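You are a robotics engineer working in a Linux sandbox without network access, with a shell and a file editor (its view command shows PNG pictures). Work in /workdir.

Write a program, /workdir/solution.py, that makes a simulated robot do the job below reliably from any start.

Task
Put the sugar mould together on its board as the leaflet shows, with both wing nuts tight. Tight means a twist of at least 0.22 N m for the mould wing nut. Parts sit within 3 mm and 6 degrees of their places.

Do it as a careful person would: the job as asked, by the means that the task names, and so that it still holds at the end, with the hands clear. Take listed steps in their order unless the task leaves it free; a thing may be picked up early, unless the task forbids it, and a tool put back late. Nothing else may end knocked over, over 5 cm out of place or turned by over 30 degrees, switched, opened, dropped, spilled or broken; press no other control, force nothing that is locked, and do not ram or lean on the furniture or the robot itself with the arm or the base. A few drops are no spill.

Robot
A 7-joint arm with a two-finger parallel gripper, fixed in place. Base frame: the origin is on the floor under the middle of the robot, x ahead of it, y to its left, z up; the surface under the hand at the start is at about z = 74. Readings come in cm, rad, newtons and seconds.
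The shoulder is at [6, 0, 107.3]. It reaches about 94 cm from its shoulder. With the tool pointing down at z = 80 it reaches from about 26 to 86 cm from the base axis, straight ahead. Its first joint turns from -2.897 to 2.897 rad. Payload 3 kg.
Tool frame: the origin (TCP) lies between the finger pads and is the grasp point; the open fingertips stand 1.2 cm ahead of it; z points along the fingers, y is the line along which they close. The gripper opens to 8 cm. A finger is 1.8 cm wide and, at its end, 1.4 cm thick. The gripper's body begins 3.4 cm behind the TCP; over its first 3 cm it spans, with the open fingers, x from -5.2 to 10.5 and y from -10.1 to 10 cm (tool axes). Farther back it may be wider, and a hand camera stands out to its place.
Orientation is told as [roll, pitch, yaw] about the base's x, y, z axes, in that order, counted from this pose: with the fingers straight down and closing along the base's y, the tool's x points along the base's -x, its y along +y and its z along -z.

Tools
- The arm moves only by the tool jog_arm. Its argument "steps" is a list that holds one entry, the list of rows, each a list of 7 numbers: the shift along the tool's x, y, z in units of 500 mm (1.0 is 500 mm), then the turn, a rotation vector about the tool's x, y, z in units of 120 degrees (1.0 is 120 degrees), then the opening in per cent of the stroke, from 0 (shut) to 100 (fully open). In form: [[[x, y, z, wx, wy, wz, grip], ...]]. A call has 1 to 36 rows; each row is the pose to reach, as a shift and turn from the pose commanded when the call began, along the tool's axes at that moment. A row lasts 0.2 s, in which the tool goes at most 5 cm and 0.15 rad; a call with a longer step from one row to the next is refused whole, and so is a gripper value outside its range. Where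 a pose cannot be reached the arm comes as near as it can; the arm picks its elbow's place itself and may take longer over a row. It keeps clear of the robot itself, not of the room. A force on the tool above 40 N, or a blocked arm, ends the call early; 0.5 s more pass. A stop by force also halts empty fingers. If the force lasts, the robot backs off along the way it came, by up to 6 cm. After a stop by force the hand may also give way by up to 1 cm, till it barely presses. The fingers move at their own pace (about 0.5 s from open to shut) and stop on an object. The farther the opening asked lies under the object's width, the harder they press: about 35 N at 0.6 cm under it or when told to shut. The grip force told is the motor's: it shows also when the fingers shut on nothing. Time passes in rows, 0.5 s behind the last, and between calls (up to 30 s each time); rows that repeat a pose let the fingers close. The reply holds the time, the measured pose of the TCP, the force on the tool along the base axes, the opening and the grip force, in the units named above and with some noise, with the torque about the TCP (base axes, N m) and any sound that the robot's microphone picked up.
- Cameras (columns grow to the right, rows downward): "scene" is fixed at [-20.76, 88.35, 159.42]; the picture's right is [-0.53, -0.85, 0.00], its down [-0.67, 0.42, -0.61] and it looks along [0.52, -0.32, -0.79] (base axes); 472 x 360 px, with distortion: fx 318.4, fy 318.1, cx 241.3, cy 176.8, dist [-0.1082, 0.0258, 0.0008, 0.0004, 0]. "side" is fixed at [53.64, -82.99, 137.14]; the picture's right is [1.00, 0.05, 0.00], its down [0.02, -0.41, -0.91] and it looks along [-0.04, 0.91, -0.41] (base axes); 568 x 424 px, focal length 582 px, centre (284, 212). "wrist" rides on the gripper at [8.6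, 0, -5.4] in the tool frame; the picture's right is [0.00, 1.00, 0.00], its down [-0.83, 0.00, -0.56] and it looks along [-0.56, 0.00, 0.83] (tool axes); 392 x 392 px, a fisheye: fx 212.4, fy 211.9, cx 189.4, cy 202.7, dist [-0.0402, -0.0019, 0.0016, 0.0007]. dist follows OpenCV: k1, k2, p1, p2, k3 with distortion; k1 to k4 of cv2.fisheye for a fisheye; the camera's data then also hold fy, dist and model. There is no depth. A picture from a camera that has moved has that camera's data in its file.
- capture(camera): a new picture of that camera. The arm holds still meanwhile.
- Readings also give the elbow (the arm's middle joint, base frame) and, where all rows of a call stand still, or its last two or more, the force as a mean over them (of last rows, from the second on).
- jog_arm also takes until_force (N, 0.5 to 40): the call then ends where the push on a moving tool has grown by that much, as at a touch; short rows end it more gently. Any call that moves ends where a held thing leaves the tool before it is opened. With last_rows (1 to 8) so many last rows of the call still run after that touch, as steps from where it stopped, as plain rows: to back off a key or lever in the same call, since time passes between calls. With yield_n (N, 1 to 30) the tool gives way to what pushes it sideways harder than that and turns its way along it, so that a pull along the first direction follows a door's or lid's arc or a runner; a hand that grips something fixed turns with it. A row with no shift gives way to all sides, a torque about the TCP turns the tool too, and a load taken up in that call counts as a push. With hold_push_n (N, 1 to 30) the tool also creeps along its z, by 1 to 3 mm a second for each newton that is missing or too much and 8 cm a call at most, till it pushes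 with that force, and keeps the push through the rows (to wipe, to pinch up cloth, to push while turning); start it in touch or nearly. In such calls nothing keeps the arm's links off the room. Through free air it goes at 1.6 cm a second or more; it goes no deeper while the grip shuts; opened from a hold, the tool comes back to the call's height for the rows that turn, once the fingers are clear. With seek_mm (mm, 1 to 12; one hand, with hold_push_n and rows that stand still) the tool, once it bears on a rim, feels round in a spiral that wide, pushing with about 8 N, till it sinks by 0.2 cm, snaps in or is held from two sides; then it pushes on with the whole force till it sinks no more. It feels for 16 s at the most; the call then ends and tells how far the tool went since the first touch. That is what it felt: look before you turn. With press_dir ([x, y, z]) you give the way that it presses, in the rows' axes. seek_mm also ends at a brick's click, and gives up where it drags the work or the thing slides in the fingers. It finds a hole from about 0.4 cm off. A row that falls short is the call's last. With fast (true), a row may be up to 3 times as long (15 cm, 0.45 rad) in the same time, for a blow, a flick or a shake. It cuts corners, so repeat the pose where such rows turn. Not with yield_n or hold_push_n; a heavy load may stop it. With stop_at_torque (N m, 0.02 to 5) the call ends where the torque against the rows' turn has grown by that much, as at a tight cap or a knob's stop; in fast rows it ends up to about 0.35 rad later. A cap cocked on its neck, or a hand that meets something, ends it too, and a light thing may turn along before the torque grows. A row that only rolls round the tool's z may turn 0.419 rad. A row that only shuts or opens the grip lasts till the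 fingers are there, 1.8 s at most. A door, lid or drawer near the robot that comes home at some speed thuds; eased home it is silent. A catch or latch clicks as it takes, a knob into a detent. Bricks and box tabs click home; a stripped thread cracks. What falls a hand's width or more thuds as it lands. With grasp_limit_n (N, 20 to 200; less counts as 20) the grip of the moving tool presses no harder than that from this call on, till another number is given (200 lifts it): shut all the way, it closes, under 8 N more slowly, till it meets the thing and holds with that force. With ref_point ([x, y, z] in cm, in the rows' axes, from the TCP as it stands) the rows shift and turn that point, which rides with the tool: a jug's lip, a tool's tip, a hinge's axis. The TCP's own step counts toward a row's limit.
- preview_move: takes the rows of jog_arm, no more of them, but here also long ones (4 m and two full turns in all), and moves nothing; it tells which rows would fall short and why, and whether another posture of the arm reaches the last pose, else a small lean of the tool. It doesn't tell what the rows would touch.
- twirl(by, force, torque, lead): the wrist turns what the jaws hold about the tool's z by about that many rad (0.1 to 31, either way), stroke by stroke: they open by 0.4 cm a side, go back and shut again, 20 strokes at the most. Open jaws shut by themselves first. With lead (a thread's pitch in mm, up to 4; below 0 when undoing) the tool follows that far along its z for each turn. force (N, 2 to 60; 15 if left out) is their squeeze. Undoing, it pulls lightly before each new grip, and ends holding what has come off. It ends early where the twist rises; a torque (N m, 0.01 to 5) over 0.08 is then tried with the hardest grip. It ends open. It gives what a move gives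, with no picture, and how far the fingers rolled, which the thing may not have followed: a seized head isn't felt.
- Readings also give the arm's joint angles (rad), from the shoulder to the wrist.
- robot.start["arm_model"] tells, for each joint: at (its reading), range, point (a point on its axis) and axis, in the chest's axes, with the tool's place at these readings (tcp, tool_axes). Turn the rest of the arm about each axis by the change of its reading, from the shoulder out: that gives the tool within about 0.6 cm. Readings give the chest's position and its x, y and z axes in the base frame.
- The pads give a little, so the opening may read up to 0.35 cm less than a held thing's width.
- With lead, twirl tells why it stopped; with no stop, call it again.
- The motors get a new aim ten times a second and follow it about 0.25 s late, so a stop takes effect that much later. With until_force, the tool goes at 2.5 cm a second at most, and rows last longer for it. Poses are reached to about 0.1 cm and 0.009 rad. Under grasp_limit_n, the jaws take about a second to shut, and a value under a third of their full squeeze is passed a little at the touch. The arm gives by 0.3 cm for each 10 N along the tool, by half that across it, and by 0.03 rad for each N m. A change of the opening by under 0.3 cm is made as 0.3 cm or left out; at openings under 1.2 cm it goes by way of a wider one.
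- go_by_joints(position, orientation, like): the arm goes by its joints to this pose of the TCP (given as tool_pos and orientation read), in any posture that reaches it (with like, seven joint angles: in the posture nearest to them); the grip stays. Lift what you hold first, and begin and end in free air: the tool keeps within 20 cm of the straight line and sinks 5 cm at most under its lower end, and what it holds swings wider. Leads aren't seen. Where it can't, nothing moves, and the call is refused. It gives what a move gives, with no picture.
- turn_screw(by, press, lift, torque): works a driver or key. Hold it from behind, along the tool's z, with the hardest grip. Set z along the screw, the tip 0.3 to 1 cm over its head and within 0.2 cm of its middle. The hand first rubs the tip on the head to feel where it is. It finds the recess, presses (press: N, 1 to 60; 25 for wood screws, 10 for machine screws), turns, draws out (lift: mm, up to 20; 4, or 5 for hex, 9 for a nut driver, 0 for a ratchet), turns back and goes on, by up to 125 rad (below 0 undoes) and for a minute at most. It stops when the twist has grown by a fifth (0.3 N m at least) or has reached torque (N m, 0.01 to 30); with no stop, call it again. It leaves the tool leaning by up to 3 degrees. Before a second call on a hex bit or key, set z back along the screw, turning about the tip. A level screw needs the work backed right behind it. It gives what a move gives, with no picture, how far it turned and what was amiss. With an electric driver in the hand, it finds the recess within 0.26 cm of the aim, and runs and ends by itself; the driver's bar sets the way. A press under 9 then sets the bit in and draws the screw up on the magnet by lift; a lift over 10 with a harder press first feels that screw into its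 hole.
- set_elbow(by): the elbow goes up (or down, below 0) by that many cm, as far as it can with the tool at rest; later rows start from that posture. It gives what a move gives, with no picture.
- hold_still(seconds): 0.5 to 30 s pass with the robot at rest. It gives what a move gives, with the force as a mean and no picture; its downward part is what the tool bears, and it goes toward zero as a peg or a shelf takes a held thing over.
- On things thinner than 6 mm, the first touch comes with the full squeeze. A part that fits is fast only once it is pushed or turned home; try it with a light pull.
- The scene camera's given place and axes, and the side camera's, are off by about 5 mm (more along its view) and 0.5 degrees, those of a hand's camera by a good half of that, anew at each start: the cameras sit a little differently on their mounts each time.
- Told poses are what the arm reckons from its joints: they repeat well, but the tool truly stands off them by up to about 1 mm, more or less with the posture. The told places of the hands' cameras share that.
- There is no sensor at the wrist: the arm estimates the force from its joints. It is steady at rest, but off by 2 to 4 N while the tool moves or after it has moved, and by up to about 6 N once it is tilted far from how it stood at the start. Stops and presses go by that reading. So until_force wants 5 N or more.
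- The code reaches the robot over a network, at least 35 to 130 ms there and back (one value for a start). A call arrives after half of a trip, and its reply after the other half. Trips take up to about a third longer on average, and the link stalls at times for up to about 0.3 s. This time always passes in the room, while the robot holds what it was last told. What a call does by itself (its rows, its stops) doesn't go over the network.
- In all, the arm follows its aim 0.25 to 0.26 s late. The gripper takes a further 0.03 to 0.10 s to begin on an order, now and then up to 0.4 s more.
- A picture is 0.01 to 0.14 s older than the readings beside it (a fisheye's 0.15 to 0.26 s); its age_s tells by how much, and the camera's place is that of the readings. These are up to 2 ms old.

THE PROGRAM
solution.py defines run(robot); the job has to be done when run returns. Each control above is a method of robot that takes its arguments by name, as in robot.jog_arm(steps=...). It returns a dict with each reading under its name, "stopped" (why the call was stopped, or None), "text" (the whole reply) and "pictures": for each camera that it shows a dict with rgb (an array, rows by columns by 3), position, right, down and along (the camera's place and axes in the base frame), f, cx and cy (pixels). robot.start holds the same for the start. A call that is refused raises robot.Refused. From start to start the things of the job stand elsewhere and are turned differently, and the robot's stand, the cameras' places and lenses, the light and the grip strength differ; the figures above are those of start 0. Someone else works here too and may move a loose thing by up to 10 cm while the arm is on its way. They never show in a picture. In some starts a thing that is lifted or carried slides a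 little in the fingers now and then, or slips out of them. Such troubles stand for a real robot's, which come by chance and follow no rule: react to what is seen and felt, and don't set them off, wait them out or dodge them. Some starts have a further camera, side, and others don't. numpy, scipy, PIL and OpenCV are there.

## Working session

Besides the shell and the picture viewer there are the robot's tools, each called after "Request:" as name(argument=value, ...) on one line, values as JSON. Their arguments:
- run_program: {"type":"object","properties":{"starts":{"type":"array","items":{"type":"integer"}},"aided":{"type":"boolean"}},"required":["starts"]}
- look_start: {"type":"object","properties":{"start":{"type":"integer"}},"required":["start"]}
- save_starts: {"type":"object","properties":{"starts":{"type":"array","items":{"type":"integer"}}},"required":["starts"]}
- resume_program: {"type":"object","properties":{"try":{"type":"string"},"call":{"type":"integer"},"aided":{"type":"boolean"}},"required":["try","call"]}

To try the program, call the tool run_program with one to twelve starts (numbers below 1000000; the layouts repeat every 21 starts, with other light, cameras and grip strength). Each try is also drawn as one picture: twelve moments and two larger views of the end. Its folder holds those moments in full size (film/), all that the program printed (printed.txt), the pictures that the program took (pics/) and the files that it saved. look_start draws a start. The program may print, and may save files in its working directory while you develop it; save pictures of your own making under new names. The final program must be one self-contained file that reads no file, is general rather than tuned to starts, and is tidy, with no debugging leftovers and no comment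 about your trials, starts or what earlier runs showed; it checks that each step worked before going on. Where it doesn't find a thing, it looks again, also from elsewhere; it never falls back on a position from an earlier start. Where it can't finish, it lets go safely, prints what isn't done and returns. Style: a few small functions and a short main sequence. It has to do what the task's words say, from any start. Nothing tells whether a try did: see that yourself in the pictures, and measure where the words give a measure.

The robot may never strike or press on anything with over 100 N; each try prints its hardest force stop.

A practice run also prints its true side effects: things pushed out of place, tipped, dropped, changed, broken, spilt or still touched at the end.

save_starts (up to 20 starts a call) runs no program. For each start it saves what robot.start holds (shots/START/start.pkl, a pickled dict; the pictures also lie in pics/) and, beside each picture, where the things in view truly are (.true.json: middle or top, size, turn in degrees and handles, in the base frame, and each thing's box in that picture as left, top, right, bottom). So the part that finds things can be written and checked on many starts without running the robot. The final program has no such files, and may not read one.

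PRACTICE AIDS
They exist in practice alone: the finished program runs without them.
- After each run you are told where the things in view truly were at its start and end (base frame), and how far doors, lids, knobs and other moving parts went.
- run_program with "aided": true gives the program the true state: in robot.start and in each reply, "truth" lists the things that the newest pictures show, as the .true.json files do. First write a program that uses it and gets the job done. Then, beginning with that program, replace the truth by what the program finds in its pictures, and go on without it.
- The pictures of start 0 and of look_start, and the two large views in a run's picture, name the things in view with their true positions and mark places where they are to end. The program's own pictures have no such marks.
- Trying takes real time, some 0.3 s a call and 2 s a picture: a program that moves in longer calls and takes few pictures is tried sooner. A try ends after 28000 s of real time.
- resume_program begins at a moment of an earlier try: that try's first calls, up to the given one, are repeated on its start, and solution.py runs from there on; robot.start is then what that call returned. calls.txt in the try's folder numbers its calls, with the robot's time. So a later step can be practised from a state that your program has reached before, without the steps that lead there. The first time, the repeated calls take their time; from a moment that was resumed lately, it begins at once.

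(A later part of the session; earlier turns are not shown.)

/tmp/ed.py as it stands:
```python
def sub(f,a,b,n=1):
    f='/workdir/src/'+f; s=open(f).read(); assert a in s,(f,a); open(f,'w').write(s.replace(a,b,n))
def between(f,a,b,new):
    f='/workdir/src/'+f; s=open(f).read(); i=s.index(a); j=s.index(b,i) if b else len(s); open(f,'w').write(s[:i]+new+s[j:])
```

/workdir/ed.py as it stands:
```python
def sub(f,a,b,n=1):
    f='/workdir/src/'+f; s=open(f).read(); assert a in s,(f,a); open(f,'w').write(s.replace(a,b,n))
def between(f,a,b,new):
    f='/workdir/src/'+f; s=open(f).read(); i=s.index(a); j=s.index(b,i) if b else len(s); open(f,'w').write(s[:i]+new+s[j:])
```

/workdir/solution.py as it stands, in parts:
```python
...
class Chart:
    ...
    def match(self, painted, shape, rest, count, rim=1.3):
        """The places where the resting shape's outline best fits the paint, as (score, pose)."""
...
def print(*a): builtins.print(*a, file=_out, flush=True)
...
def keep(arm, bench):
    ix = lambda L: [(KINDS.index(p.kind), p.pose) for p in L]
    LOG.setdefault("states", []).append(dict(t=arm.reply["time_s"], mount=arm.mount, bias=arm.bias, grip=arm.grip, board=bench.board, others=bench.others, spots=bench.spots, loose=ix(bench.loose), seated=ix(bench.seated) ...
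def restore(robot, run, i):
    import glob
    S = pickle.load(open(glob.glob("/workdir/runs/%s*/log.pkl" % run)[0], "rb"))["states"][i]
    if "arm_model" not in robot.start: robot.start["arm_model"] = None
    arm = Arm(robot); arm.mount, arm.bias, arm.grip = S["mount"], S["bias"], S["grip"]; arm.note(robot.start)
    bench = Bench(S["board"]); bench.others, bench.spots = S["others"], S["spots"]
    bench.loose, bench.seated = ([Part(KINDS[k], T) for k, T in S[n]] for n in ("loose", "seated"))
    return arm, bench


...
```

```bash
cd /workdir; cp solution.py v/best_017.py
cat > sm.py <<'EOF'
"sm.py RUN: trouble summary of the tries"
import sys,glob,re
for d in sorted(glob.glob('/workdir/runs/%s*'%sys.argv[1])):
    try: L=open(d+'/log.txt').read().split('\n')
    except: continue
    out=[]; cur=''; felt={}; slid=0
    for i,l in enumerate(L):
        l=re.sub(r'\s+',' ',l).replace('[ ','[').replace(' ]',']')
        if ' cost ' in l:
            cur=l.split(' cost')[0].split()[-1]
            if 'RELAY' in l: felt['relay-'+cur]=felt.get('relay-'+cur,0)+1
        if l.startswith(' felt'): felt[cur]=felt.get(cur,0)+1
        m=re.match(r' seat .* ([\d.]+)$',l)
        if 'MISHAP' in l or 'set False' in l or 'NOTE' in l or (m and float(m[1])<.55) or ('!!' in l and not re.search('changed by as much|it sank and|twist',l)): out.append('   %d %s: %s'%(i+1,cur,l[:170]))
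    print(d.split('/')[-1],felt); print(*out,sep='\n') if out else 0
    p=open(d+'/printed.txt').read().strip()
    if p: print('   PRINTED',p[-300:])
EOF
python sm.py 017
```

```text
017_start42 {'relay-peg': 4, 'comb': 1}
   28 rail:  !! t=165.5 stopped in row 5: the force on the tool passed its limit at 40 N (the ['stops so far: 1, the hardest at 40 N'] [0.7, -0.5, -2.4] 2.18
   31 rail:  !! t=167.0 None ['stops so far: 1, the hardest at 40 N'] [0.9, 0.1, -1.1] 3.0
   32 rail:  !! t=169.0 None ['stops so far: 1, the hardest at 40 N'] [0.3, 1.1, -0.1] 3.0
   37 peg:  !! t=170.5 None ['stops so far: 1, the hardest at 40 N'] [0.0, 1.0, -0.4] 3.29
   38 peg:  !! t=173.4 None ['stops so far: 1, the hardest at 40 N'] [-0.6, 2.0, 0.3] 3.29
   39 peg:  !! t=175.0 None ['stops so far: 1, the hardest at 40 N'] [0.4, 0.9, -0.7] 3.29
   41 peg:  !! t=178.9 None ['stops so far: 1, the hardest at 40 N'] [1.9, 0.9, 0.5] 3.29
   42 peg:  !! t=180.4 None ['stops so far: 1, the hardest at 40 N'] [2.0, 0.9, 0.5] 1.66
   44 peg:  !! t=182.4 None ['stops so far: 1, the hardest at 40 N'] [0.1, -0.2, -0.8] 1.66
   45 peg:  !! t=184.1 None ['stops so far: 1, the hardest at 40 N'] [0.4, 0.6, -0.3] 1.66
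   46 peg:  !! t=186.7 None ['stops so far: 1, the hardest at 40 N'] [-0.2, -0.4, -0.5] 1.66
   47 peg:  !! t=189.0 None ['stops so far: 1, the hardest at 40 N'] [1.0, 0.9, 0.4] 1.66
   48 peg:  !! t=190.3 None ['stops so far: 1, the hardest at 40 N'] [1.9, 1.5, 0.2] 1.66
   52 peg:  !! t=191.4 None ['stops so far: 1, the hardest at 40 N'] [0.9, 0.9, 0.6] 1.66
   53 peg:  !! t=192.4 None ['stops so far: 1, the hardest at 40 N'] [0.7, 0.7, 1.0] 1.66
   54 peg:  !! t=193.3 None ['stops so far: 1, the hardest at 40 N'] [0.5, 1.2, 1.0] 1.66
   58 peg:  !! t=195.4 None ['stops so far: 1, the hardest at 40 N'] [0.5, 1.4, 1.9] 1.66
   61 peg:  !! t=197.3 None ['stops so far: 1, the hardest at 40 N'] [0.7, 1.7, 2.2] 2.66
   62 peg:  !! t=199.3 None ['stops so far: 1, the hardest at 40 N'] [-0.1, 2.0, 0.2] 2.66
   63 peg:  !! t=200.5 None ['stops so far: 1, the hardest at 40 N'] [-0.1, 2.0, 0.2] 0.0
   64 peg:  !! t=202.8 None ['stops so far: 1, the hardest at 40 N'] [0.7, 1.1, -0.4] 0.0
   65 peg:  !! t=204.9 None ['stops so far: 1, the hardest at 40 N'] [1.1, 0.0, 0.6] 0.0
   66 peg:  !! t=206.0 None ['stops so far: 1, the hardest at 40 N'] [0.9, 1.4, 0.0] 0.0
   67 peg:  !! t=209.7 None ['stops so far: 1, the hardest at 40 N'] [-0.2, -1.7, 6.8] 0.0
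   69 peg:  !! t=210.8 None ['stops so far: 1, the hardest at 40 N'] [0.3, 1.0, -0.3] 0.0
   74 peg:  !! t=216.1 None ['stops so far: 1, the hardest at 40 N'] [0.7, 0.5, -0.3] 3.19
   75 peg:  !! t=218.6 None ['stops so far: 1, the hardest at 40 N'] [-0.4, 1.2, 0.0] 3.19
   76 peg:  !! t=220.2 None ['stops so far: 1, the hardest at 40 N'] [-0.3, 0.1, -0.3] 3.19
   78 peg:  !! t=224.1 stopped in row 16: the force on the tool passed its limit at 40 N (the ['stops so far: 2, the hardest at 40 N'] [0.6, 0.4, -0.1] 3.19
   79 peg: MISHAP the fingers met something beside the locking peg 224.1 [51.48 33.35 75.3] 3.19
   80 peg:  !! t=225.7 None ['stops so far: 2, the hardest at 40 N'] [0.8, 0.4, -0.2] 4.7
   81 peg:  !! t=227.7 None ['stops so far: 2, the hardest at 40 N'] [0.3, 1.0, 0.0] 4.7
   82 peg:  !! t=229.1 None ['stops so far: 2, the hardest at 40 N'] [0.8, 1.3, 0.0] 7.99
   83 peg:  !! t=231.1 None ['stops so far: 2, the hardest at 40 N'] [0.5, -0.1, -1.0] 7.99
   84 peg:  !! t=233.1 None ['stops so far: 2, the hardest at 40 N'] [0.3, -0.6, -0.5] 7.99
   85 peg:  !! t=234.3 None ['stops so far: 2, the hardest at 40 N'] [-0.6, 0.1, -0.4] 7.99
   86 peg:  !! t=235.3 None ['stops so far: 2, the hardest at 40 N'] [-0.5, 0.1, -0.4] 7.99
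   87 peg:  !! t=237.1 None ['stops so far: 2, the hardest at 40 N'] [0.3, 0.7, 0.1] 7.99
   88 peg:  !! t=239.0 None ['stops so far: 2, the hardest at 40 N'] [1.0, -0.6, 0.3] 7.99
   89 peg:  !! t=240.0 None ['stops so far: 2, the hardest at 40 N'] [1.0, -0.5, 0.3] 7.99
   90 peg:  !! t=241.1 None ['stops so far: 2, the hardest at 40 N'] [-0.1, 0.5, -0.5] 7.99
   91 peg:  !! t=242.3 None ['stops so far: 2, the hardest at 40 N'] [-0.3, -0.1, 0.1] 7.99
   92 peg:  !! t=243.3 None ['stops so far: 2, the hardest at 40 N'] [-0.3, -0.2, 0.1] 7.99
   93 peg:  !! t=244.5 None ['stops so far: 2, the hardest at 40 N'] [0.7, 0.6, 0.2] 7.99
   94 peg:  !! t=245.6 None ['stops so far: 2, the hardest at 40 N'] [0.7, 0.6, -0.7] 7.99
   95 peg:  !! t=246.6 None ['stops so far: 2, the hardest at 40 N'] [0.7, 0.5, -0.6] 7.99
   96 peg:  !! t=248.5 None ['stops so far: 2, the hardest at 40 N'] [-0.4, -0.3, 0.3] 7.99
   97 peg:  !! t=250.4 None ['stops so far: 2, the hardest at 40 N'] [0.7, 0.3, -0.4] 7.99
   98 peg:  !! t=251.6 None ['stops so far: 2, the hardest at 40 N'] [0.5, -0.1, 0.2] 7.99
   99 peg:  !! t=253.2 None ['stops so far: 2, the hardest at 40 N'] [0.0, 0.6, 0.5] 7.99
   100 peg:  !! t=254.3 None ['stops so far: 2, the hardest at 40 N'] [-0.5, 0.2, 0.0] 7.99
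   101 peg:  !! t=255.3 None ['stops so far: 2, the hardest at 40 N'] [-0.4, 0.2, 0.1] 7.99
   102 peg:  !! t=257.5 None ['stops so far: 2, the hardest at 40 N'] [0.3, 0.0, 0.0] 7.99
   103 peg:  !! t=259.4 None ['stops so far: 2, the hardest at 40 N'] [0.4, -0.3, -1.1] 7.99
   104 peg:  !! t=260.4 None ['stops so far: 2, the hardest at 40 N'] [0.4, -0.3, -1.2] 7.99
   105 peg:  !! t=262.5 None ['stops so far: 2, the hardest at 40 N'] [-0.5, 0.5, -1.3] 7.99
   106 peg:  !! t=264.4 None ['stops so far: 2, the hardest at 40 N'] [1.2, 0.2, -1.2] 7.99
   107 peg:  !! t=265.5 None ['stops so far: 2, the hardest at 40 N'] [1.1, 0.2, -1.2] 7.99
   108 peg:  !! t=267.6 None ['stops so far: 2, the hardest at 40 N'] [0.6, -0.4, -0.9] 7.99
   109 peg:  !! t=269.5 None ['stops so far: 2, the hardest at 40 N'] [-0.6, -1.0, -0.5] 7.99
   110 peg:  !! t=270.6 None ['stops so far: 2, the hardest at 40 N'] [-0.6, -0.9, -0.5] 7.99
   111 peg:  !! t=272.3 None ['stops so far: 2, the hardest at 40 N'] [0.4, 0.4, -0.3] 7.99
   112 peg:  !! t=273.5 None ['stops so far: 2, the hardest at 40 N'] [0.2, -0.5, -0.5] 7.99
   114 peg:  !! t=291.9 None ['stops so far: 2, the hardest at 40 N'] [0.0, -0.5, -0.4] 3.19
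   115 peg:  !! t=294.8 None ['stops so far: 2, the hardest at 40 N'] [0.7, 0.6, -1.3] 3.19
   116 peg:  !! t=297.0 None ['stops so far: 2, the hardest at 40 N'] [0.1, 0.1, -0.9] 3.19
   117 peg:  !! t=299.3 None ['stops so far: 2, the hardest at 40 N'] [0.6, 0.7, 1.3] 3.19
   119 peg:  !! t=303.0 None ['stops so far: 2, the hardest at 40 N'] [-0.3, 0.4, 1.5] 3.19
   120 peg:  !! t=304.5 None ['stops so far: 2, the hardest at 40 N'] [-0.2, 0.4, 1.5] 1.66
   122 peg:  !! t=306.5 None ['stops so far: 2, the hardest at 40 N'] [0.2, 0.4, 1.0] 1.66
   123 peg:  !! t=308.0 None ['stops so far: 2, the hardest at 40 N'] [0.2, -0.1, -1.7] 1.66
   124 peg:  !! t=311.0 None ['stops so far: 2, the hardest at 40 N'] [0.9, 0.7, -0.6] 1.66
   125 peg:  !! t=313.5 None ['stops so far: 2, the hardest at 40 N'] [0.4, 0.5, 0.0] 1.66
   128 peg:  !! t=314.5 None ['stops so far: 2, the hardest at 40 N'] [0.3, 0.0, 0.2] 1.66
   129 peg:  !! t=315.5 None ['stops so far: 2, the hardest at 40 N'] [0.0, -0.5, -0.3] 1.66
   130 peg:  !! t=316.4 None ['stops so far: 2, the hardest at 40 N'] [0.9, 0.3, -1.4] 1.66
   131 peg:  !! t=317.4 None ['stops so far: 2, the hardest at 40 N'] [0.8, 0.7, -1.6] 1.66
   132 peg:  !! t=318.3 None ['stops so far: 2, the hardest at 40 N'] [-0.2, 0.6, 0.1] 1.66
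   133 peg:  !! t=319.2 None ['stops so far: 2, the hardest at 40 N'] [-0.5, 0.9, -0.7] 1.66
   134 peg:  !! t=320.2 None ['stops so far: 2, the hardest at 40 N'] [0.1, 0.1, 0.1] 1.66
   135 peg:  !! t=321.1 None ['stops so far: 2, the hardest at 40 N'] [1.0, -0.7, -0.6] 1.66
   136 peg:  !! t=322.1 None ['stops so far: 2, the hardest at 40 N'] [0.6, -0.3, -0.7] 1.66
   137 peg:  !! t=323.4 None ['stops so far: 2, the hardest at 40 N'] [-0.4, 0.3, 1.5] 1.66
   138 peg:  !! t=324.9 None ['stops so far: 2, the hardest at 40 N'] [-1.0, -0.6, 3.1] 3.14
   139 peg:  !! t=327.3 None ['stops so far: 2, the hardest at 40 N'] [0.2, 1.2, 0.9] 3.14
   141 peg:  !! t=329.1 None ['stops so far: 2, the hardest at 40 N'] [1.5, 0.5, -1.2] 3.14
   142 peg:  !! t=331.6 None ['stops so far: 2, the hardest at 40 N'] [-0.7, -0.1, 0.1] 3.14
   143 peg:  !! t=333.9 None ['stops so far: 2, the hardest at 40 N'] [0.1, -0.6, 0.3] 3.14
   144 peg:  !! t=336.2 None ['stops so far: 2, the hardest at 40 N'] [0.9, 0.9, -0.6] 3.14
   145 peg:  !! t=337.6 None ['stops so far: 2, the hardest at 40 N'] [1.3, 1.1, 0.9] 3.14
   147 peg:  !! t=341.5 None ['stops so far: 2, the hardest at 40 N'] [1.1, 1.6, 0.8] 3.14
   148 peg:  !! t=343.0 None ['stops so far: 2, the hardest at 40 N'] [1.1, 1.6, 0.7] 1.66
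   150 peg:  !! t=345.0 None ['stops so far: 2, the hardest at 40 N'] [1.2, 0.3, -0.7] 1.66
   151 peg:  !! t=346.8 None ['stops so far: 2, the hardest at 40 N'] [0.4, -0.4, -0.3] 1.66
   152 peg:  !! t=349.3 None ['stops so far: 2, the hardest at 40 N'] [0.8, 1.1, -0.3] 1.66
   153 peg:  !! t=351.5 None ['stops so far: 2, the hardest at 40 N'] [0.6, 0.9, -0.7] 1.66
   154 peg:  !! t=352.9 None ['stops so far: 2, the hardest at 40 N'] [0.1, 0.7, 0.6] 1.66
   158 peg:  !! t=354.0 None ['stops so far: 2, the hardest at 40 N'] [0.9, 0.3, -1.4] 1.66
   159 peg:  !! t=354.9 None ['stops so far: 2, the hardest at 40 N'] [0.2, 0.6, -0.4] 1.66
   160 peg:  !! t=355.9 None ['stops so far: 2, the hardest at 40 N'] [0.7, 0.8, -0.3] 1.66
   161 peg:  !! t=356.8 None ['stops so far: 2, the hardest at 40 N'] [0.7, 0.8, -0.3] 1.66
   165 peg:  !! t=357.9 None ['stops so far: 2, the hardest at 40 N'] [0.0, 0.6, 0.5] 1.66
   166 peg:  !! t=358.8 None ['stops so far: 2, the hardest at 40 N'] [0.0, 0.6, 0.6] 1.66
   167 peg:  !! t=359.8 None ['stops so far: 2, the hardest at 40 N'] [0.1, 0.5, -0.2] 1.66
   168 peg:  !! t=360.7 None ['stops so far: 2, the hardest at 40 N'] [0.3, 0.5, -0.2] 1.66
   169 peg:  !! t=361.6 None ['stops so far: 2, the hardest at 40 N'] [0.4, 0.6, 1.0] 1.66
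   170 peg:  !! t=362.8 None ['stops so far: 2, the hardest at 40 N'] [0.7, 0.3, 0.6] 1.66
   171 peg:  !! t=363.7 None ['stops so far: 2, the hardest at 40 N'] [1.0, 0.1, 0.9] 1.66
   172 peg:  !! t=364.7 None ['stops so far: 2, the hardest at 40 N'] [0.8, 0.6, -1.1] 1.66
   176 peg:  !! t=366.8 None ['stops so far: 2, the hardest at 40 N'] [0.2, -0.2, 1.4] 1.66
   179 peg:  !! t=368.3 None ['stops so far: 2, the hardest at 40 N'] [-0.2, -0.6, 1.2] 2.66
   180 peg:  !! t=370.2 None ['stops so far: 2, the hardest at 40 N'] [0.1, -0.9, 0.3] 2.66
   181 peg:  !! t=371.5 None ['stops so far: 2, the hardest at 40 N'] [0.2, -0.9, 0.4] 0.0
   182 peg:  !! t=374.5 None ['stops so far: 2, the hardest at 40 N'] [0.2, -0.1, -0.5] 0.0
   183 peg:  !! t=375.7 None ['stops so far: 2, the hardest at 40 N'] [0.2, -0.2, -0.4] 0.0
   184 peg:  !! t=379.3 None ['stops so far: 2, the hardest at 40 N'] [-0.6, -1.9, 6.8] 0.0
   186 peg:  !! t=380.4 None ['stops so far: 2, the hardest at 40 N'] [0.0, -0.5, 0.0] 0.0
   191 peg:  !! t=383.8 None ['stops so far: 2, the hardest at 40 N'] [0.2, -0.5, -1.2] 7.39
   192 peg:  !! t=385.4 None ['stops so far: 2, the hardest at 40 N'] [0.5, 0.1, -1.2] 7.39
   193 peg:  !! t=387.0 None ['stops so far: 2, the hardest at 40 N'] [1.3, 1.1, 0.8] 7.39
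   195 peg:  !! t=390.9 None ['stops so far: 2, the hardest at 40 N'] [0.6, -0.2, 0.1] 7.39
   196 peg:  !! t=392.5 None ['stops so far: 2, the hardest at 40 N'] [0.6, -0.1, 0.1] 5.93
   198 peg:  !! t=394.7 None ['stops so far: 2, the hardest at 40 N'] [0.8, 1.3, -0.5] 5.93
   199 peg:  !! t=396.1 None ['stops so far: 2, the hardest at 40 N'] [0.5, 0.9, 1.1] 5.93
   200 peg:  !! t=400.0 None ['stops so far: 2, the hardest at 40 N'] [0.9, 1.0, 0.3] 5.93
   201 peg:  !! t=402.5 None ['stops so far: 2, the hardest at 40 N'] [0.7, 0.2, 1.5] 5.93
   204 peg:  !! t=403.8 None ['stops so far: 2, the hardest at 40 N'] [-0.4, 1.4, 0.7] 5.93
   205 peg:  !! t=404.7 None ['stops so far: 2, the hardest at 40 N'] [-0.4, 1.3, 0.6] 5.93
   206 peg:  !! t=405.6 None ['stops so far: 2, the hardest at 40 N'] [0.5, 0.5, 0.2] 5.93
   207 peg:  !! t=406.6 None ['stops so far: 2, the hardest at 40 N'] [0.8, 1.6, 1.3] 5.93
   208 peg:  !! t=407.5 None ['stops so far: 2, the hardest at 40 N'] [1.7, 1.0, 1.1] 5.93
   209 peg:  !! t=408.5 None ['stops so far: 2, the hardest at 40 N'] [1.6, 1.3, 0.5] 5.93
   210 peg:  !! t=409.8 None ['stops so far: 2, the hardest at 40 N'] [1.6, -0.6, 3.5] 5.93
   211 peg:  !! t=411.4 None ['stops so far: 2, the hardest at 40 N'] [1.7, -1.1, 3.9] 7.39
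   212 peg:  !! t=413.7 None ['stops so far: 2, the hardest at 40 N'] [0.9, 0.4, -0.7] 7.42
   214 peg:  !! t=415.6 None ['stops so far: 2, the hardest at 40 N'] [0.5, -0.2, -0.2] 3.24
   215 peg:  !! t=418.5 None ['stops so far: 2, the hardest at 40 N'] [0.4, 1.0, -0.3] 3.24
   216 peg:  !! t=421.1 None ['stops so far: 2, the hardest at 40 N'] [1.6, -0.5, 0.1] 3.24
   217 peg:  !! t=422.5 None ['stops so far: 2, the hardest at 40 N'] [0.6, -0.5, 0.4] 3.24
   219 peg:  !! t=426.3 None ['stops so far: 2, the hardest at 40 N'] [1.0, -0.4, -1.3] 3.24
   220 peg:  !! t=427.9 None ['stops so far: 2, the hardest at 40 N'] [1.2, -0.6, -1.1] 1.66
   222 peg: MISHAP the fingers missed the locking peg 427.9 [10.75 60.35 75.66] 1.66
   223 peg:  !! t=429.5 None ['stops so far: 2, the hardest at 40 N'] [1.3, -0.6, -1.1] 3.17
   224 peg:  !! t=431.5 None ['stops so far: 2, the hardest at 40 N'] [1.4, -0.1, -0.9] 3.17
   225 peg:  !! t=432.7 None ['stops so far: 2, the hardest at 40 N'] [1.8, 0.0, -1.1] 7.97
   226 peg:  !! t=435.0 None ['stops so far: 2, the hardest at 40 N'] [0.2, -0.3, -1.5] 7.97
   227 peg:  !! t=437.1 None ['stops so far: 2, the hardest at 40 N'] [0.2, 1.2, -0.1] 7.97
   228 peg:  !! t=438.3 None ['stops so far: 2, the hardest at 40 N'] [-0.4, 0.7, -0.3] 7.97
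   229 peg:  !! t=439.3 None ['stops so far: 2, the hardest at 40 N'] [-0.5, 0.8, -0.2] 7.97
   230 peg:  !! t=440.5 None ['stops so far: 2, the hardest at 40 N'] [-0.3, -0.1, -0.3] 7.97
   231 peg:  !! t=441.6 None ['stops so far: 2, the hardest at 40 N'] [1.4, 1.0, -0.7] 7.97
   232 peg:  !! t=442.6 None ['stops so far: 2, the hardest at 40 N'] [1.1, 0.8, -0.4] 7.97
   233 peg:  !! t=444.5 None ['stops so far: 2, the hardest at 40 N'] [0.7, 1.5, -0.3] 7.97
   234 peg:  !! t=446.4 None ['stops so far: 2, the hardest at 40 N'] [1.9, 0.1, 0.1] 7.97
   235 peg:  !! t=447.4 None ['stops so far: 2, the hardest at 40 N'] [1.8, 0.0, 0.1] 7.97
   236 peg:  !! t=448.8 None ['stops so far: 2, the hardest at 40 N'] [0.1, -0.5, -0.4] 7.97
   237 peg:  !! t=449.9 None ['stops so far: 2, the hardest at 40 N'] [0.2, -1.1, -0.3] 7.97
   238 peg:  !! t=450.9 None ['stops so far: 2, the hardest at 40 N'] [0.1, -1.1, -0.2] 7.97
   239 peg:  !! t=452.1 None ['stops so far: 2, the hardest at 40 N'] [0.8, 0.2, -0.1] 7.97
   240 peg:  !! t=453.2 None ['stops so far: 2, the hardest at 40 N'] [1.3, -0.2, -0.7] 7.97
   241 peg:  !! t=454.2 None ['stops so far: 2, the hardest at 40 N'] [1.3, -0.1, -0.7] 7.97
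   242 peg:  !! t=455.8 None ['stops so far: 2, the hardest at 40 N'] [1.6, -0.1, -0.2] 7.97
< truncated lines 164-666 >
... 3.18
   282 block:  !! t=623.1 None ['stops so far: 2, the hardest at 40 N'] [0.9, 0.6, -0.6] 3.18
   287 slat:  !! t=626.2 None ['stops so far: 2, the hardest at 40 N'] [0.8, 1.0, -0.1] 2.28
   288 slat:  !! t=628.9 None ['stops so far: 2, the hardest at 40 N'] [-0.8, 1.0, 0.2] 2.28
   289 slat:  !! t=631.0 None ['stops so far: 2, the hardest at 40 N'] [0.9, 1.5, -0.8] 2.28
   291 slat:  !! t=634.7 None ['stops so far: 2, the hardest at 40 N'] [0.9, 0.1, -0.4] 2.28
   292 slat:  !! t=636.2 None ['stops so far: 2, the hardest at 40 N'] [0.8, -0.3, -0.3] 0.71
   294 slat:  !! t=638.2 None ['stops so far: 2, the hardest at 40 N'] [-0.6, 1.2, 0.2] 0.7
   295 slat:  !! t=639.5 None ['stops so far: 2, the hardest at 40 N'] [0.6, 0.7, -1.6] 0.7
   296 slat:  !! t=642.6 None ['stops so far: 2, the hardest at 40 N'] [1.6, 1.1, -0.5] 0.7
   297 slat:  !! t=645.5 None ['stops so far: 2, the hardest at 40 N'] [0.2, 1.1, -1.1] 0.7
   298 slat:  !! t=646.9 None ['stops so far: 2, the hardest at 40 N'] [0.5, -0.3, 0.7] 0.7
   302 slat:  !! t=648.1 None ['stops so far: 2, the hardest at 40 N'] [1.2, 0.0, -0.4] 0.7
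   303 slat:  !! t=649.0 None ['stops so far: 2, the hardest at 40 N'] [0.9, 0.4, -0.3] 0.7
   304 slat:  !! t=650.0 None ['stops so far: 2, the hardest at 40 N'] [0.9, 0.5, -0.2] 0.7
   305 slat:  !! t=650.9 None ['stops so far: 2, the hardest at 40 N'] [1.0, 0.1, -0.2] 0.7
   306 slat:  !! t=651.9 None ['stops so far: 2, the hardest at 40 N'] [1.0, 0.5, -0.1] 0.7
   307 slat:  !! t=652.8 None ['stops so far: 2, the hardest at 40 N'] [1.6, -0.1, -1.0] 0.7
   311 slat:  !! t=655.8 None ['stops so far: 2, the hardest at 40 N'] [0.2, 0.7, 1.0] 0.7
   314 slat:  !! t=657.3 None ['stops so far: 2, the hardest at 40 N'] [0.6, 1.3, -1.4] 1.6
   315 slat:  !! t=659.3 None ['stops so far: 2, the hardest at 40 N'] [0.3, 2.0, -1.0] 1.6
   320 slat:  !! t=662.2 None ['stops so far: 2, the hardest at 40 N'] [1.2, 2.0, -0.3] 2.3
   321 slat:  !! t=664.5 None ['stops so far: 2, the hardest at 40 N'] [0.3, 0.0, -1.2] 2.3
   322 slat:  !! t=666.8 None ['stops so far: 2, the hardest at 40 N'] [0.2, 1.4, -0.9] 2.3
   323 slat:  !! t=668.2 None ['stops so far: 2, the hardest at 40 N'] [1.0, 1.4, -0.4] 2.3
   325 slat:  !! t=672.1 None ['stops so far: 2, the hardest at 40 N'] [-0.3, 0.3, 0.1] 2.3
   326 slat:  !! t=673.6 None ['stops so far: 2, the hardest at 40 N'] [0.2, 1.1, -0.1] 0.74
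   328 slat:  !! t=675.6 None ['stops so far: 2, the hardest at 40 N'] [0.6, 0.1, -0.4] 0.74
   329 slat:  !! t=677.2 None ['stops so far: 2, the hardest at 40 N'] [1.0, 1.4, -0.6] 0.74
   330 slat:  !! t=679.5 None ['stops so far: 2, the hardest at 40 N'] [-0.3, 0.7, -0.5] 0.74
   331 slat:  !! t=681.8 None ['stops so far: 2, the hardest at 40 N'] [1.2, 1.0, -2.2] 0.74
   332 slat:  !! t=683.3 None ['stops so far: 2, the hardest at 40 N'] [0.9, 1.5, -0.6] 0.74
   336 slat:  !! t=684.5 None ['stops so far: 2, the hardest at 40 N'] [0.1, 2.3, -0.2] 0.74
   340 slat:  !! t=687.5 None ['stops so far: 2, the hardest at 40 N'] [-1.2, -1.6, 3.0] 0.74
   343 slat:  !! t=688.9 None ['stops so far: 2, the hardest at 40 N'] [0.4, 0.7, -1.6] 1.64
   344 slat:  !! t=690.9 None ['stops so far: 2, the hardest at 40 N'] [1.0, 0.8, -0.2] 1.64
   349 slat:  !! t=693.0 None ['stops so far: 2, the hardest at 40 N'] [1.3, 1.2, 0.3] 2.34
   350 slat:  !! t=695.5 None ['stops so far: 2, the hardest at 40 N'] [0.3, 1.0, -0.8] 2.34
   351 slat:  !! t=697.7 None ['stops so far: 2, the hardest at 40 N'] [1.4, 2.2, -0.6] 2.34
   352 slat:  !! t=699.0 None ['stops so far: 2, the hardest at 40 N'] [-0.2, 1.1, -0.4] 2.34
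   354 slat:  !! t=702.9 None ['stops so far: 2, the hardest at 40 N'] [0.2, 2.1, -1.0] 2.34
   355 slat:  !! t=704.5 None ['stops so far: 2, the hardest at 40 N'] [0.3, 2.0, -0.9] 0.74
   357 slat:  !! t=706.5 None ['stops so far: 2, the hardest at 40 N'] [0.6, 1.7, -0.6] 0.74
   358 slat:  !! t=708.2 None ['stops so far: 2, the hardest at 40 N'] [0.1, 0.6, -1.1] 0.74
   359 slat:  !! t=710.9 None ['stops so far: 2, the hardest at 40 N'] [0.8, 0.8, 0.1] 0.74
   360 slat:  !! t=713.3 None ['stops so far: 2, the hardest at 40 N'] [0.0, 1.0, -0.8] 0.74
   364 slat:  !! t=714.6 None ['stops so far: 2, the hardest at 40 N'] [-0.6, 0.8, -0.5] 0.74
   365 slat:  !! t=715.5 None ['stops so far: 2, the hardest at 40 N'] [-0.6, 0.8, -0.6] 0.74
   372 slat:  !! t=720.2 None ['stops so far: 2, the hardest at 40 N'] [-0.2, 0.6, -0.2] 1.64
   373 slat:  !! t=722.1 None ['stops so far: 2, the hardest at 40 N'] [0.3, 0.1, -1.0] 1.64
   378 slat:  !! t=724.4 None ['stops so far: 2, the hardest at 40 N'] [1.2, 1.9, -1.9] 2.34
   379 slat:  !! t=726.1 None ['stops so far: 2, the hardest at 40 N'] [0.2, -0.2, -0.1] 2.34
   380 slat:  !! t=727.5 None ['stops so far: 2, the hardest at 40 N'] [0.7, 0.4, -0.3] 2.34
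   382 slat:  !! t=731.3 None ['stops so far: 2, the hardest at 40 N'] [0.2, 1.7, -0.5] 2.34
   383 slat:  !! t=732.9 None ['stops so far: 2, the hardest at 40 N'] [0.0, 1.6, -0.5] 0.74
   385 slat:  !! t=735.0 None ['stops so far: 2, the hardest at 40 N'] [0.5, -0.2, -1.4] 0.74
   386 slat:  !! t=736.7 None ['stops so far: 2, the hardest at 40 N'] [0.9, 2.7, -0.6] 0.74
   387 slat:  !! t=739.1 None ['stops so far: 2, the hardest at 40 N'] [0.2, 0.7, -1.0] 0.74
   388 slat:  !! t=741.4 None ['stops so far: 2, the hardest at 40 N'] [1.3, 0.2, -1.6] 0.74
   392 slat:  !! t=742.6 None ['stops so far: 2, the hardest at 40 N'] [1.1, 0.5, -0.2] 0.74
   393 slat:  !! t=743.5 None ['stops so far: 2, the hardest at 40 N'] [0.6, 0.1, -1.0] 0.74
   394 slat:  !! t=744.5 None ['stops so far: 2, the hardest at 40 N'] [1.5, 0.6, -1.4] 0.74
   395 slat:  !! t=745.4 None ['stops so far: 2, the hardest at 40 N'] [1.7, 0.7, -1.4] 0.74
   396 slat:  !! t=746.4 None ['stops so far: 2, the hardest at 40 N'] [2.1, 0.8, -1.2] 0.74
   397 slat:  !! t=747.3 None ['stops so far: 2, the hardest at 40 N'] [1.5, 0.3, -0.1] 0.74
   401 slat:  !! t=750.4 None ['stops so far: 2, the hardest at 40 N'] [-0.3, -2.1, 5.9] 0.74
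   404 slat:  !! t=752.3 None ['stops so far: 2, the hardest at 40 N'] [1.3, 0.2, -0.1] 1.64
   405 slat:  !! t=754.3 None ['stops so far: 2, the hardest at 40 N'] [0.0, -1.7, -0.8] 1.64
   410 slat:  !! t=756.0 None ['stops so far: 2, the hardest at 40 N'] [1.9, -0.2, -0.7] 2.34
   411 slat:  !! t=758.2 None ['stops so far: 2, the hardest at 40 N'] [1.4, 3.2, 0.6] 2.34
   412 slat:  !! t=760.3 None ['stops so far: 2, the hardest at 40 N'] [1.1, 1.2, -1.5] 2.34
   414 slat:  !! t=764.2 None ['stops so far: 2, the hardest at 40 N'] [1.4, 0.2, -1.2] 2.34
   415 slat:  !! t=765.7 None ['stops so far: 2, the hardest at 40 N'] [1.2, 0.3, -0.8] 0.74
   417 slat:  !! t=767.8 None ['stops so far: 2, the hardest at 40 N'] [-0.1, 2.1, -0.6] 0.74
   418 slat:  !! t=769.4 None ['stops so far: 2, the hardest at 40 N'] [0.4, 1.8, 0.0] 0.74
   419 slat:  !! t=771.5 None ['stops so far: 2, the hardest at 40 N'] [0.7, 1.0, 0.2] 0.74
   420 slat:  !! t=773.8 None ['stops so far: 2, the hardest at 40 N'] [0.1, 1.0, -1.6] 0.74
   424 slat:  !! t=775.0 None ['stops so far: 2, the hardest at 40 N'] [0.5, 1.0, -1.5] 0.74
   425 slat:  !! t=776.0 None ['stops so far: 2, the hardest at 40 N'] [-0.3, 1.6, -1.1] 0.74
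   426 slat:  !! t=777.0 None ['stops so far: 2, the hardest at 40 N'] [-0.4, 1.5, -1.0] 0.74
   427 slat:  !! t=777.9 None ['stops so far: 2, the hardest at 40 N'] [-0.1, 1.4, -1.2] 0.74
   428 slat:  !! t=778.8 None ['stops so far: 2, the hardest at 40 N'] [0.9, 2.0, -1.4] 0.74
   429 slat:  !! t=779.8 None ['stops so far: 2, the hardest at 40 N'] [2.0, 1.1, -0.7] 0.74
   430 slat:  !! t=780.7 None ['stops so far: 2, the hardest at 40 N'] [2.0, 1.2, -0.5] 0.74
   434 slat:  !! t=782.0 None ['stops so far: 2, the hardest at 40 N'] [0.1, 0.0, -1.8] 0.74
   435 slat:  !! t=782.9 None ['stops so far: 2, the hardest at 40 N'] [0.0, -0.1, -1.3] 0.74
   436 slat:  !! t=783.9 None ['stops so far: 2, the hardest at 40 N'] [-0.2, 0.3, -1.3] 0.74
   437 slat:  !! t=784.8 None ['stops so far: 2, the hardest at 40 N'] [-0.7, 1.3, -1.0] 0.74
   438 slat:  !! t=785.8 None ['stops so far: 2, the hardest at 40 N'] [-1.1, 1.5, -1.0] 0.74
   439 slat:  !! t=786.7 None ['stops so far: 2, the hardest at 40 N'] [-1.3, 0.7, -0.5] 0.74
   440 slat:  !! t=787.6 None ['stops so far: 2, the hardest at 40 N'] [-1.9, 0.7, -0.1] 0.74
   441 slat:  !! t=788.6 None ['stops so far: 2, the hardest at 40 N'] [-1.2, 0.5, -0.7] 0.74
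   445 slat:  !! t=791.6 None ['stops so far: 2, the hardest at 40 N'] [-0.3, -0.7, 4.7] 0.74
   448 slat:  !! t=793.2 None ['stops so far: 2, the hardest at 40 N'] [0.7, 0.7, -0.5] 1.64
   449 slat:  !! t=795.1 None ['stops so far: 2, the hardest at 40 N'] [-0.1, 1.6, -0.5] 1.64
   454 comb:  !! t=797.1 None ['stops so far: 2, the hardest at 40 N'] [0.0, -0.2, -1.5] 2.34
   455 comb:  !! t=799.2 None ['stops so far: 2, the hardest at 40 N'] [1.2, -0.3, -0.7] 2.34
   456 comb:  !! t=801.2 None ['stops so far: 2, the hardest at 40 N'] [1.9, 0.4, 0.7] 2.34
   457 comb:  !! t=802.6 None ['stops so far: 2, the hardest at 40 N'] [0.9, 2.0, 0.7] 2.34
   459 comb:  !! t=806.2 None ['stops so far: 2, the hardest at 40 N'] [-0.1, 0.9, -1.1] 2.34
   460 comb:  !! t=807.8 None ['stops so far: 2, the hardest at 40 N'] [-0.3, 0.6, -1.0] 0.74
   462 comb:  !! t=809.8 None ['stops so far: 2, the hardest at 40 N'] [0.2, 0.9, -0.9] 0.74
   463 comb:  !! t=811.3 None ['stops so far: 2, the hardest at 40 N'] [0.4, 0.7, -0.7] 0.74
   464 comb:  !! t=814.2 None ['stops so far: 2, the hardest at 40 N'] [-0.8, -0.3, 0.1] 0.74
   465 comb:  !! t=816.5 None ['stops so far: 2, the hardest at 40 N'] [-0.8, 1.5, -0.4] 0.74
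   469 comb:  !! t=817.7 None ['stops so far: 2, the hardest at 40 N'] [0.2, 0.5, -0.9] 0.74
   470 comb:  !! t=818.7 None ['stops so far: 2, the hardest at 40 N'] [0.6, 0.4, -0.6] 0.74
   481 comb:  !! t=830.7 None ['stops so far: 2, the hardest at 40 N'] [0.1, 0.8, 0.7] 1.55
   482 comb:  !! t=832.6 None ['stops so far: 2, the hardest at 40 N'] [-0.5, 0.9, -0.9] 1.55
   487 comb:  !! t=834.7 None ['stops so far: 2, the hardest at 40 N'] [-1.0, 1.5, 0.3] 2.26
   488 comb:  !! t=836.7 None ['stops so far: 2, the hardest at 40 N'] [0.5, -0.1, -0.3] 2.26
   489 comb:  !! t=838.4 None ['stops so far: 2, the hardest at 40 N'] [0.0, 1.4, -0.6] 2.26
   491 comb:  !! t=842.3 None ['stops so far: 2, the hardest at 40 N'] [-0.3, -0.6, -0.3] 2.26
   492 comb:  !! t=843.8 None ['stops so far: 2, the hardest at 40 N'] [-0.3, -0.4, -0.3] 0.74
   494 comb:  !! t=845.9 None ['stops so far: 2, the hardest at 40 N'] [0.6, 1.9, -1.6] 0.74
   495 comb:  !! t=847.6 None ['stops so far: 2, the hardest at 40 N'] [0.2, 1.6, -0.4] 0.74
   496 comb:  !! t=849.6 None ['stops so far: 2, the hardest at 40 N'] [-0.2, 0.8, -0.7] 0.74
   497 comb:  !! t=851.2 None ['stops so far: 2, the hardest at 40 N'] [-1.4, 1.1, -0.6] 0.74
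   501 comb:  !! t=852.5 None ['stops so far: 2, the hardest at 40 N'] [-1.7, 0.9, -1.4] 0.74
   502 comb:  !! t=853.4 None ['stops so far: 2, the hardest at 40 N'] [-1.6, 0.8, -1.3] 0.74
   503 comb:  !! t=854.4 None ['stops so far: 2, the hardest at 40 N'] [-2.0, 1.4, -1.4] 0.74
   504 comb:  !! t=855.3 None ['stops so far: 2, the hardest at 40 N'] [-1.2, 0.7, -1.9] 0.74
   505 comb:  !! t=856.4 None ['stops so far: 2, the hardest at 40 N'] [-0.8, 0.4, -1.1] 0.74
   506 comb:  !! t=857.3 None ['stops so far: 2, the hardest at 40 N'] [-1.0, 0.5, -1.0] 0.74
   510 comb:  !! t=858.6 None ['stops so far: 2, the hardest at 40 N'] [-1.5, 0.9, -0.6] 0.74
   511 comb:  !! t=859.5 None ['stops so far: 2, the hardest at 40 N'] [-1.2, 0.6, -0.7] 0.74
   512 comb:  !! t=860.5 None ['stops so far: 2, the hardest at 40 N'] [-0.6, 1.6, -1.0] 0.74
   516 comb:  !! t=863.5 None ['stops so far: 2, the hardest at 40 N'] [0.0, 1.3, 4.9] 0.74
   519 comb:  !! t=865.5 None ['stops so far: 2, the hardest at 40 N'] [0.8, 1.3, 0.3] 1.66
   520 comb:  !! t=867.5 None ['stops so far: 2, the hardest at 40 N'] [-1.0, 1.3, 0.0] 1.66
   525 bar:  !! t=869.5 None ['stops so far: 2, the hardest at 40 N'] [-0.1, 2.2, 0.3] 4.06
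   526 bar:  !! t=871.2 None ['stops so far: 2, the hardest at 40 N'] [0.3, 2.0, -0.4] 4.06
   527 bar:  !! t=872.5 None ['stops so far: 2, the hardest at 40 N'] [-0.3, -0.4, 0.0] 4.06
   529 bar:  !! t=876.4 None ['stops so far: 2, the hardest at 40 N'] [0.2, 1.1, 0.3] 4.06
   530 bar:  !! t=878.0 None ['stops so far: 2, the hardest at 40 N'] [0.2, 0.6, 0.1] 2.56
   532 bar:  !! t=880.0 None ['stops so far: 2, the hardest at 40 N'] [0.7, 0.7, -0.5] 2.56
   533 bar:  !! t=881.8 None ['stops so far: 2, the hardest at 40 N'] [-0.9, -0.2, -2.3] 2.56
   534 bar:  !! t=884.3 None ['stops so far: 2, the hardest at 40 N'] [1.5, 0.2, -0.9] 2.56
   535 bar:  !! t=886.6 None ['stops so far: 2, the hardest at 40 N'] [0.1, 0.4, -1.5] 2.56
   536 bar:  !! t=888.2 None ['stops so far: 2, the hardest at 40 N'] [0.3, 0.2, -1.0] 2.56
   540 bar:  !! t=889.5 None ['stops so far: 2, the hardest at 40 N'] [0.4, 0.1, -1.6] 2.56
   541 bar:  !! t=890.4 None ['stops so far: 2, the hardest at 40 N'] [0.5, 0.1, -2.1] 2.56
   542 bar:  !! t=891.4 None ['stops so far: 2, the hardest at 40 N'] [0.6, 0.9, -1.7] 2.56
   543 bar:  !! t=892.3 None ['stops so far: 2, the hardest at 40 N'] [0.0, 0.7, -2.2] 2.56
   547 bar:  !! t=895.2 None ['stops so far: 2, the hardest at 40 N'] [-0.6, 1.9, 1.4] 2.56
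   550 bar:  !! t=896.8 None ['stops so far: 2, the hardest at 40 N'] [0.8, 1.9, -1.1] 3.36
   551 bar:  !! t=898.7 None ['stops so far: 2, the hardest at 40 N'] [-0.9, 0.4, -2.2] 3.36
   556 bar:  !! t=900.8 None ['stops so far: 2, the hardest at 40 N'] [-0.9, 0.3, -2.1] 4.06
   557 bar:  !! t=903.1 None ['stops so far: 2, the hardest at 40 N'] [-0.5, 0.0, 0.5] 4.06
   558 bar:  !! t=904.5 None ['stops so far: 2, the hardest at 40 N'] [0.5, 1.2, -1.0] 4.06
   560 bar:  !! t=908.5 None ['stops so far: 2, the hardest at 40 N'] [-1.2, 1.4, -0.6] 4.06
   561 bar:  !! t=910.1 None ['stops so far: 2, the hardest at 40 N'] [0.0, 1.9, -0.5] 2.56
   563 bar:  !! t=912.1 None ['stops so far: 2, the hardest at 40 N'] [0.3, 1.3, -1.8] 2.56
   564 bar:  !! t=913.4 None ['stops so far: 2, the hardest at 40 N'] [-0.4, 1.3, -0.6] 2.56
   565 bar:  !! t=916.1 None ['stops so far: 2, the hardest at 40 N'] [-0.9, 1.1, -0.6] 2.56
   566 bar:  !! t=917.3 None ['stops so far: 2, the hardest at 40 N'] [0.4, 0.1, -0.5] 2.56
   570 bar:  !! t=918.6 None ['stops so far: 2, the hardest at 40 N'] [0.1, -0.1, -1.0] 2.56
   571 bar:  !! t=919.5 None ['stops so far: 2, the hardest at 40 N'] [-0.3, -0.1, -1.3] 2.56
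   572 bar:  !! t=920.5 None ['stops so far: 2, the hardest at 40 N'] [-0.3, 0.3, -0.5] 2.56
   576 bar:  !! t=923.4 None ['stops so far: 2, the hardest at 40 N'] [-0.2, 0.1, 2.4] 2.56
   579 bar:  !! t=925.3 None ['stops so far: 2, the hardest at 40 N'] [0.0, 0.0, -0.3] 3.36
   580 bar:  !! t=927.3 None ['stops so far: 2, the hardest at 40 N'] [0.9, 0.2, -0.4] 3.36
```

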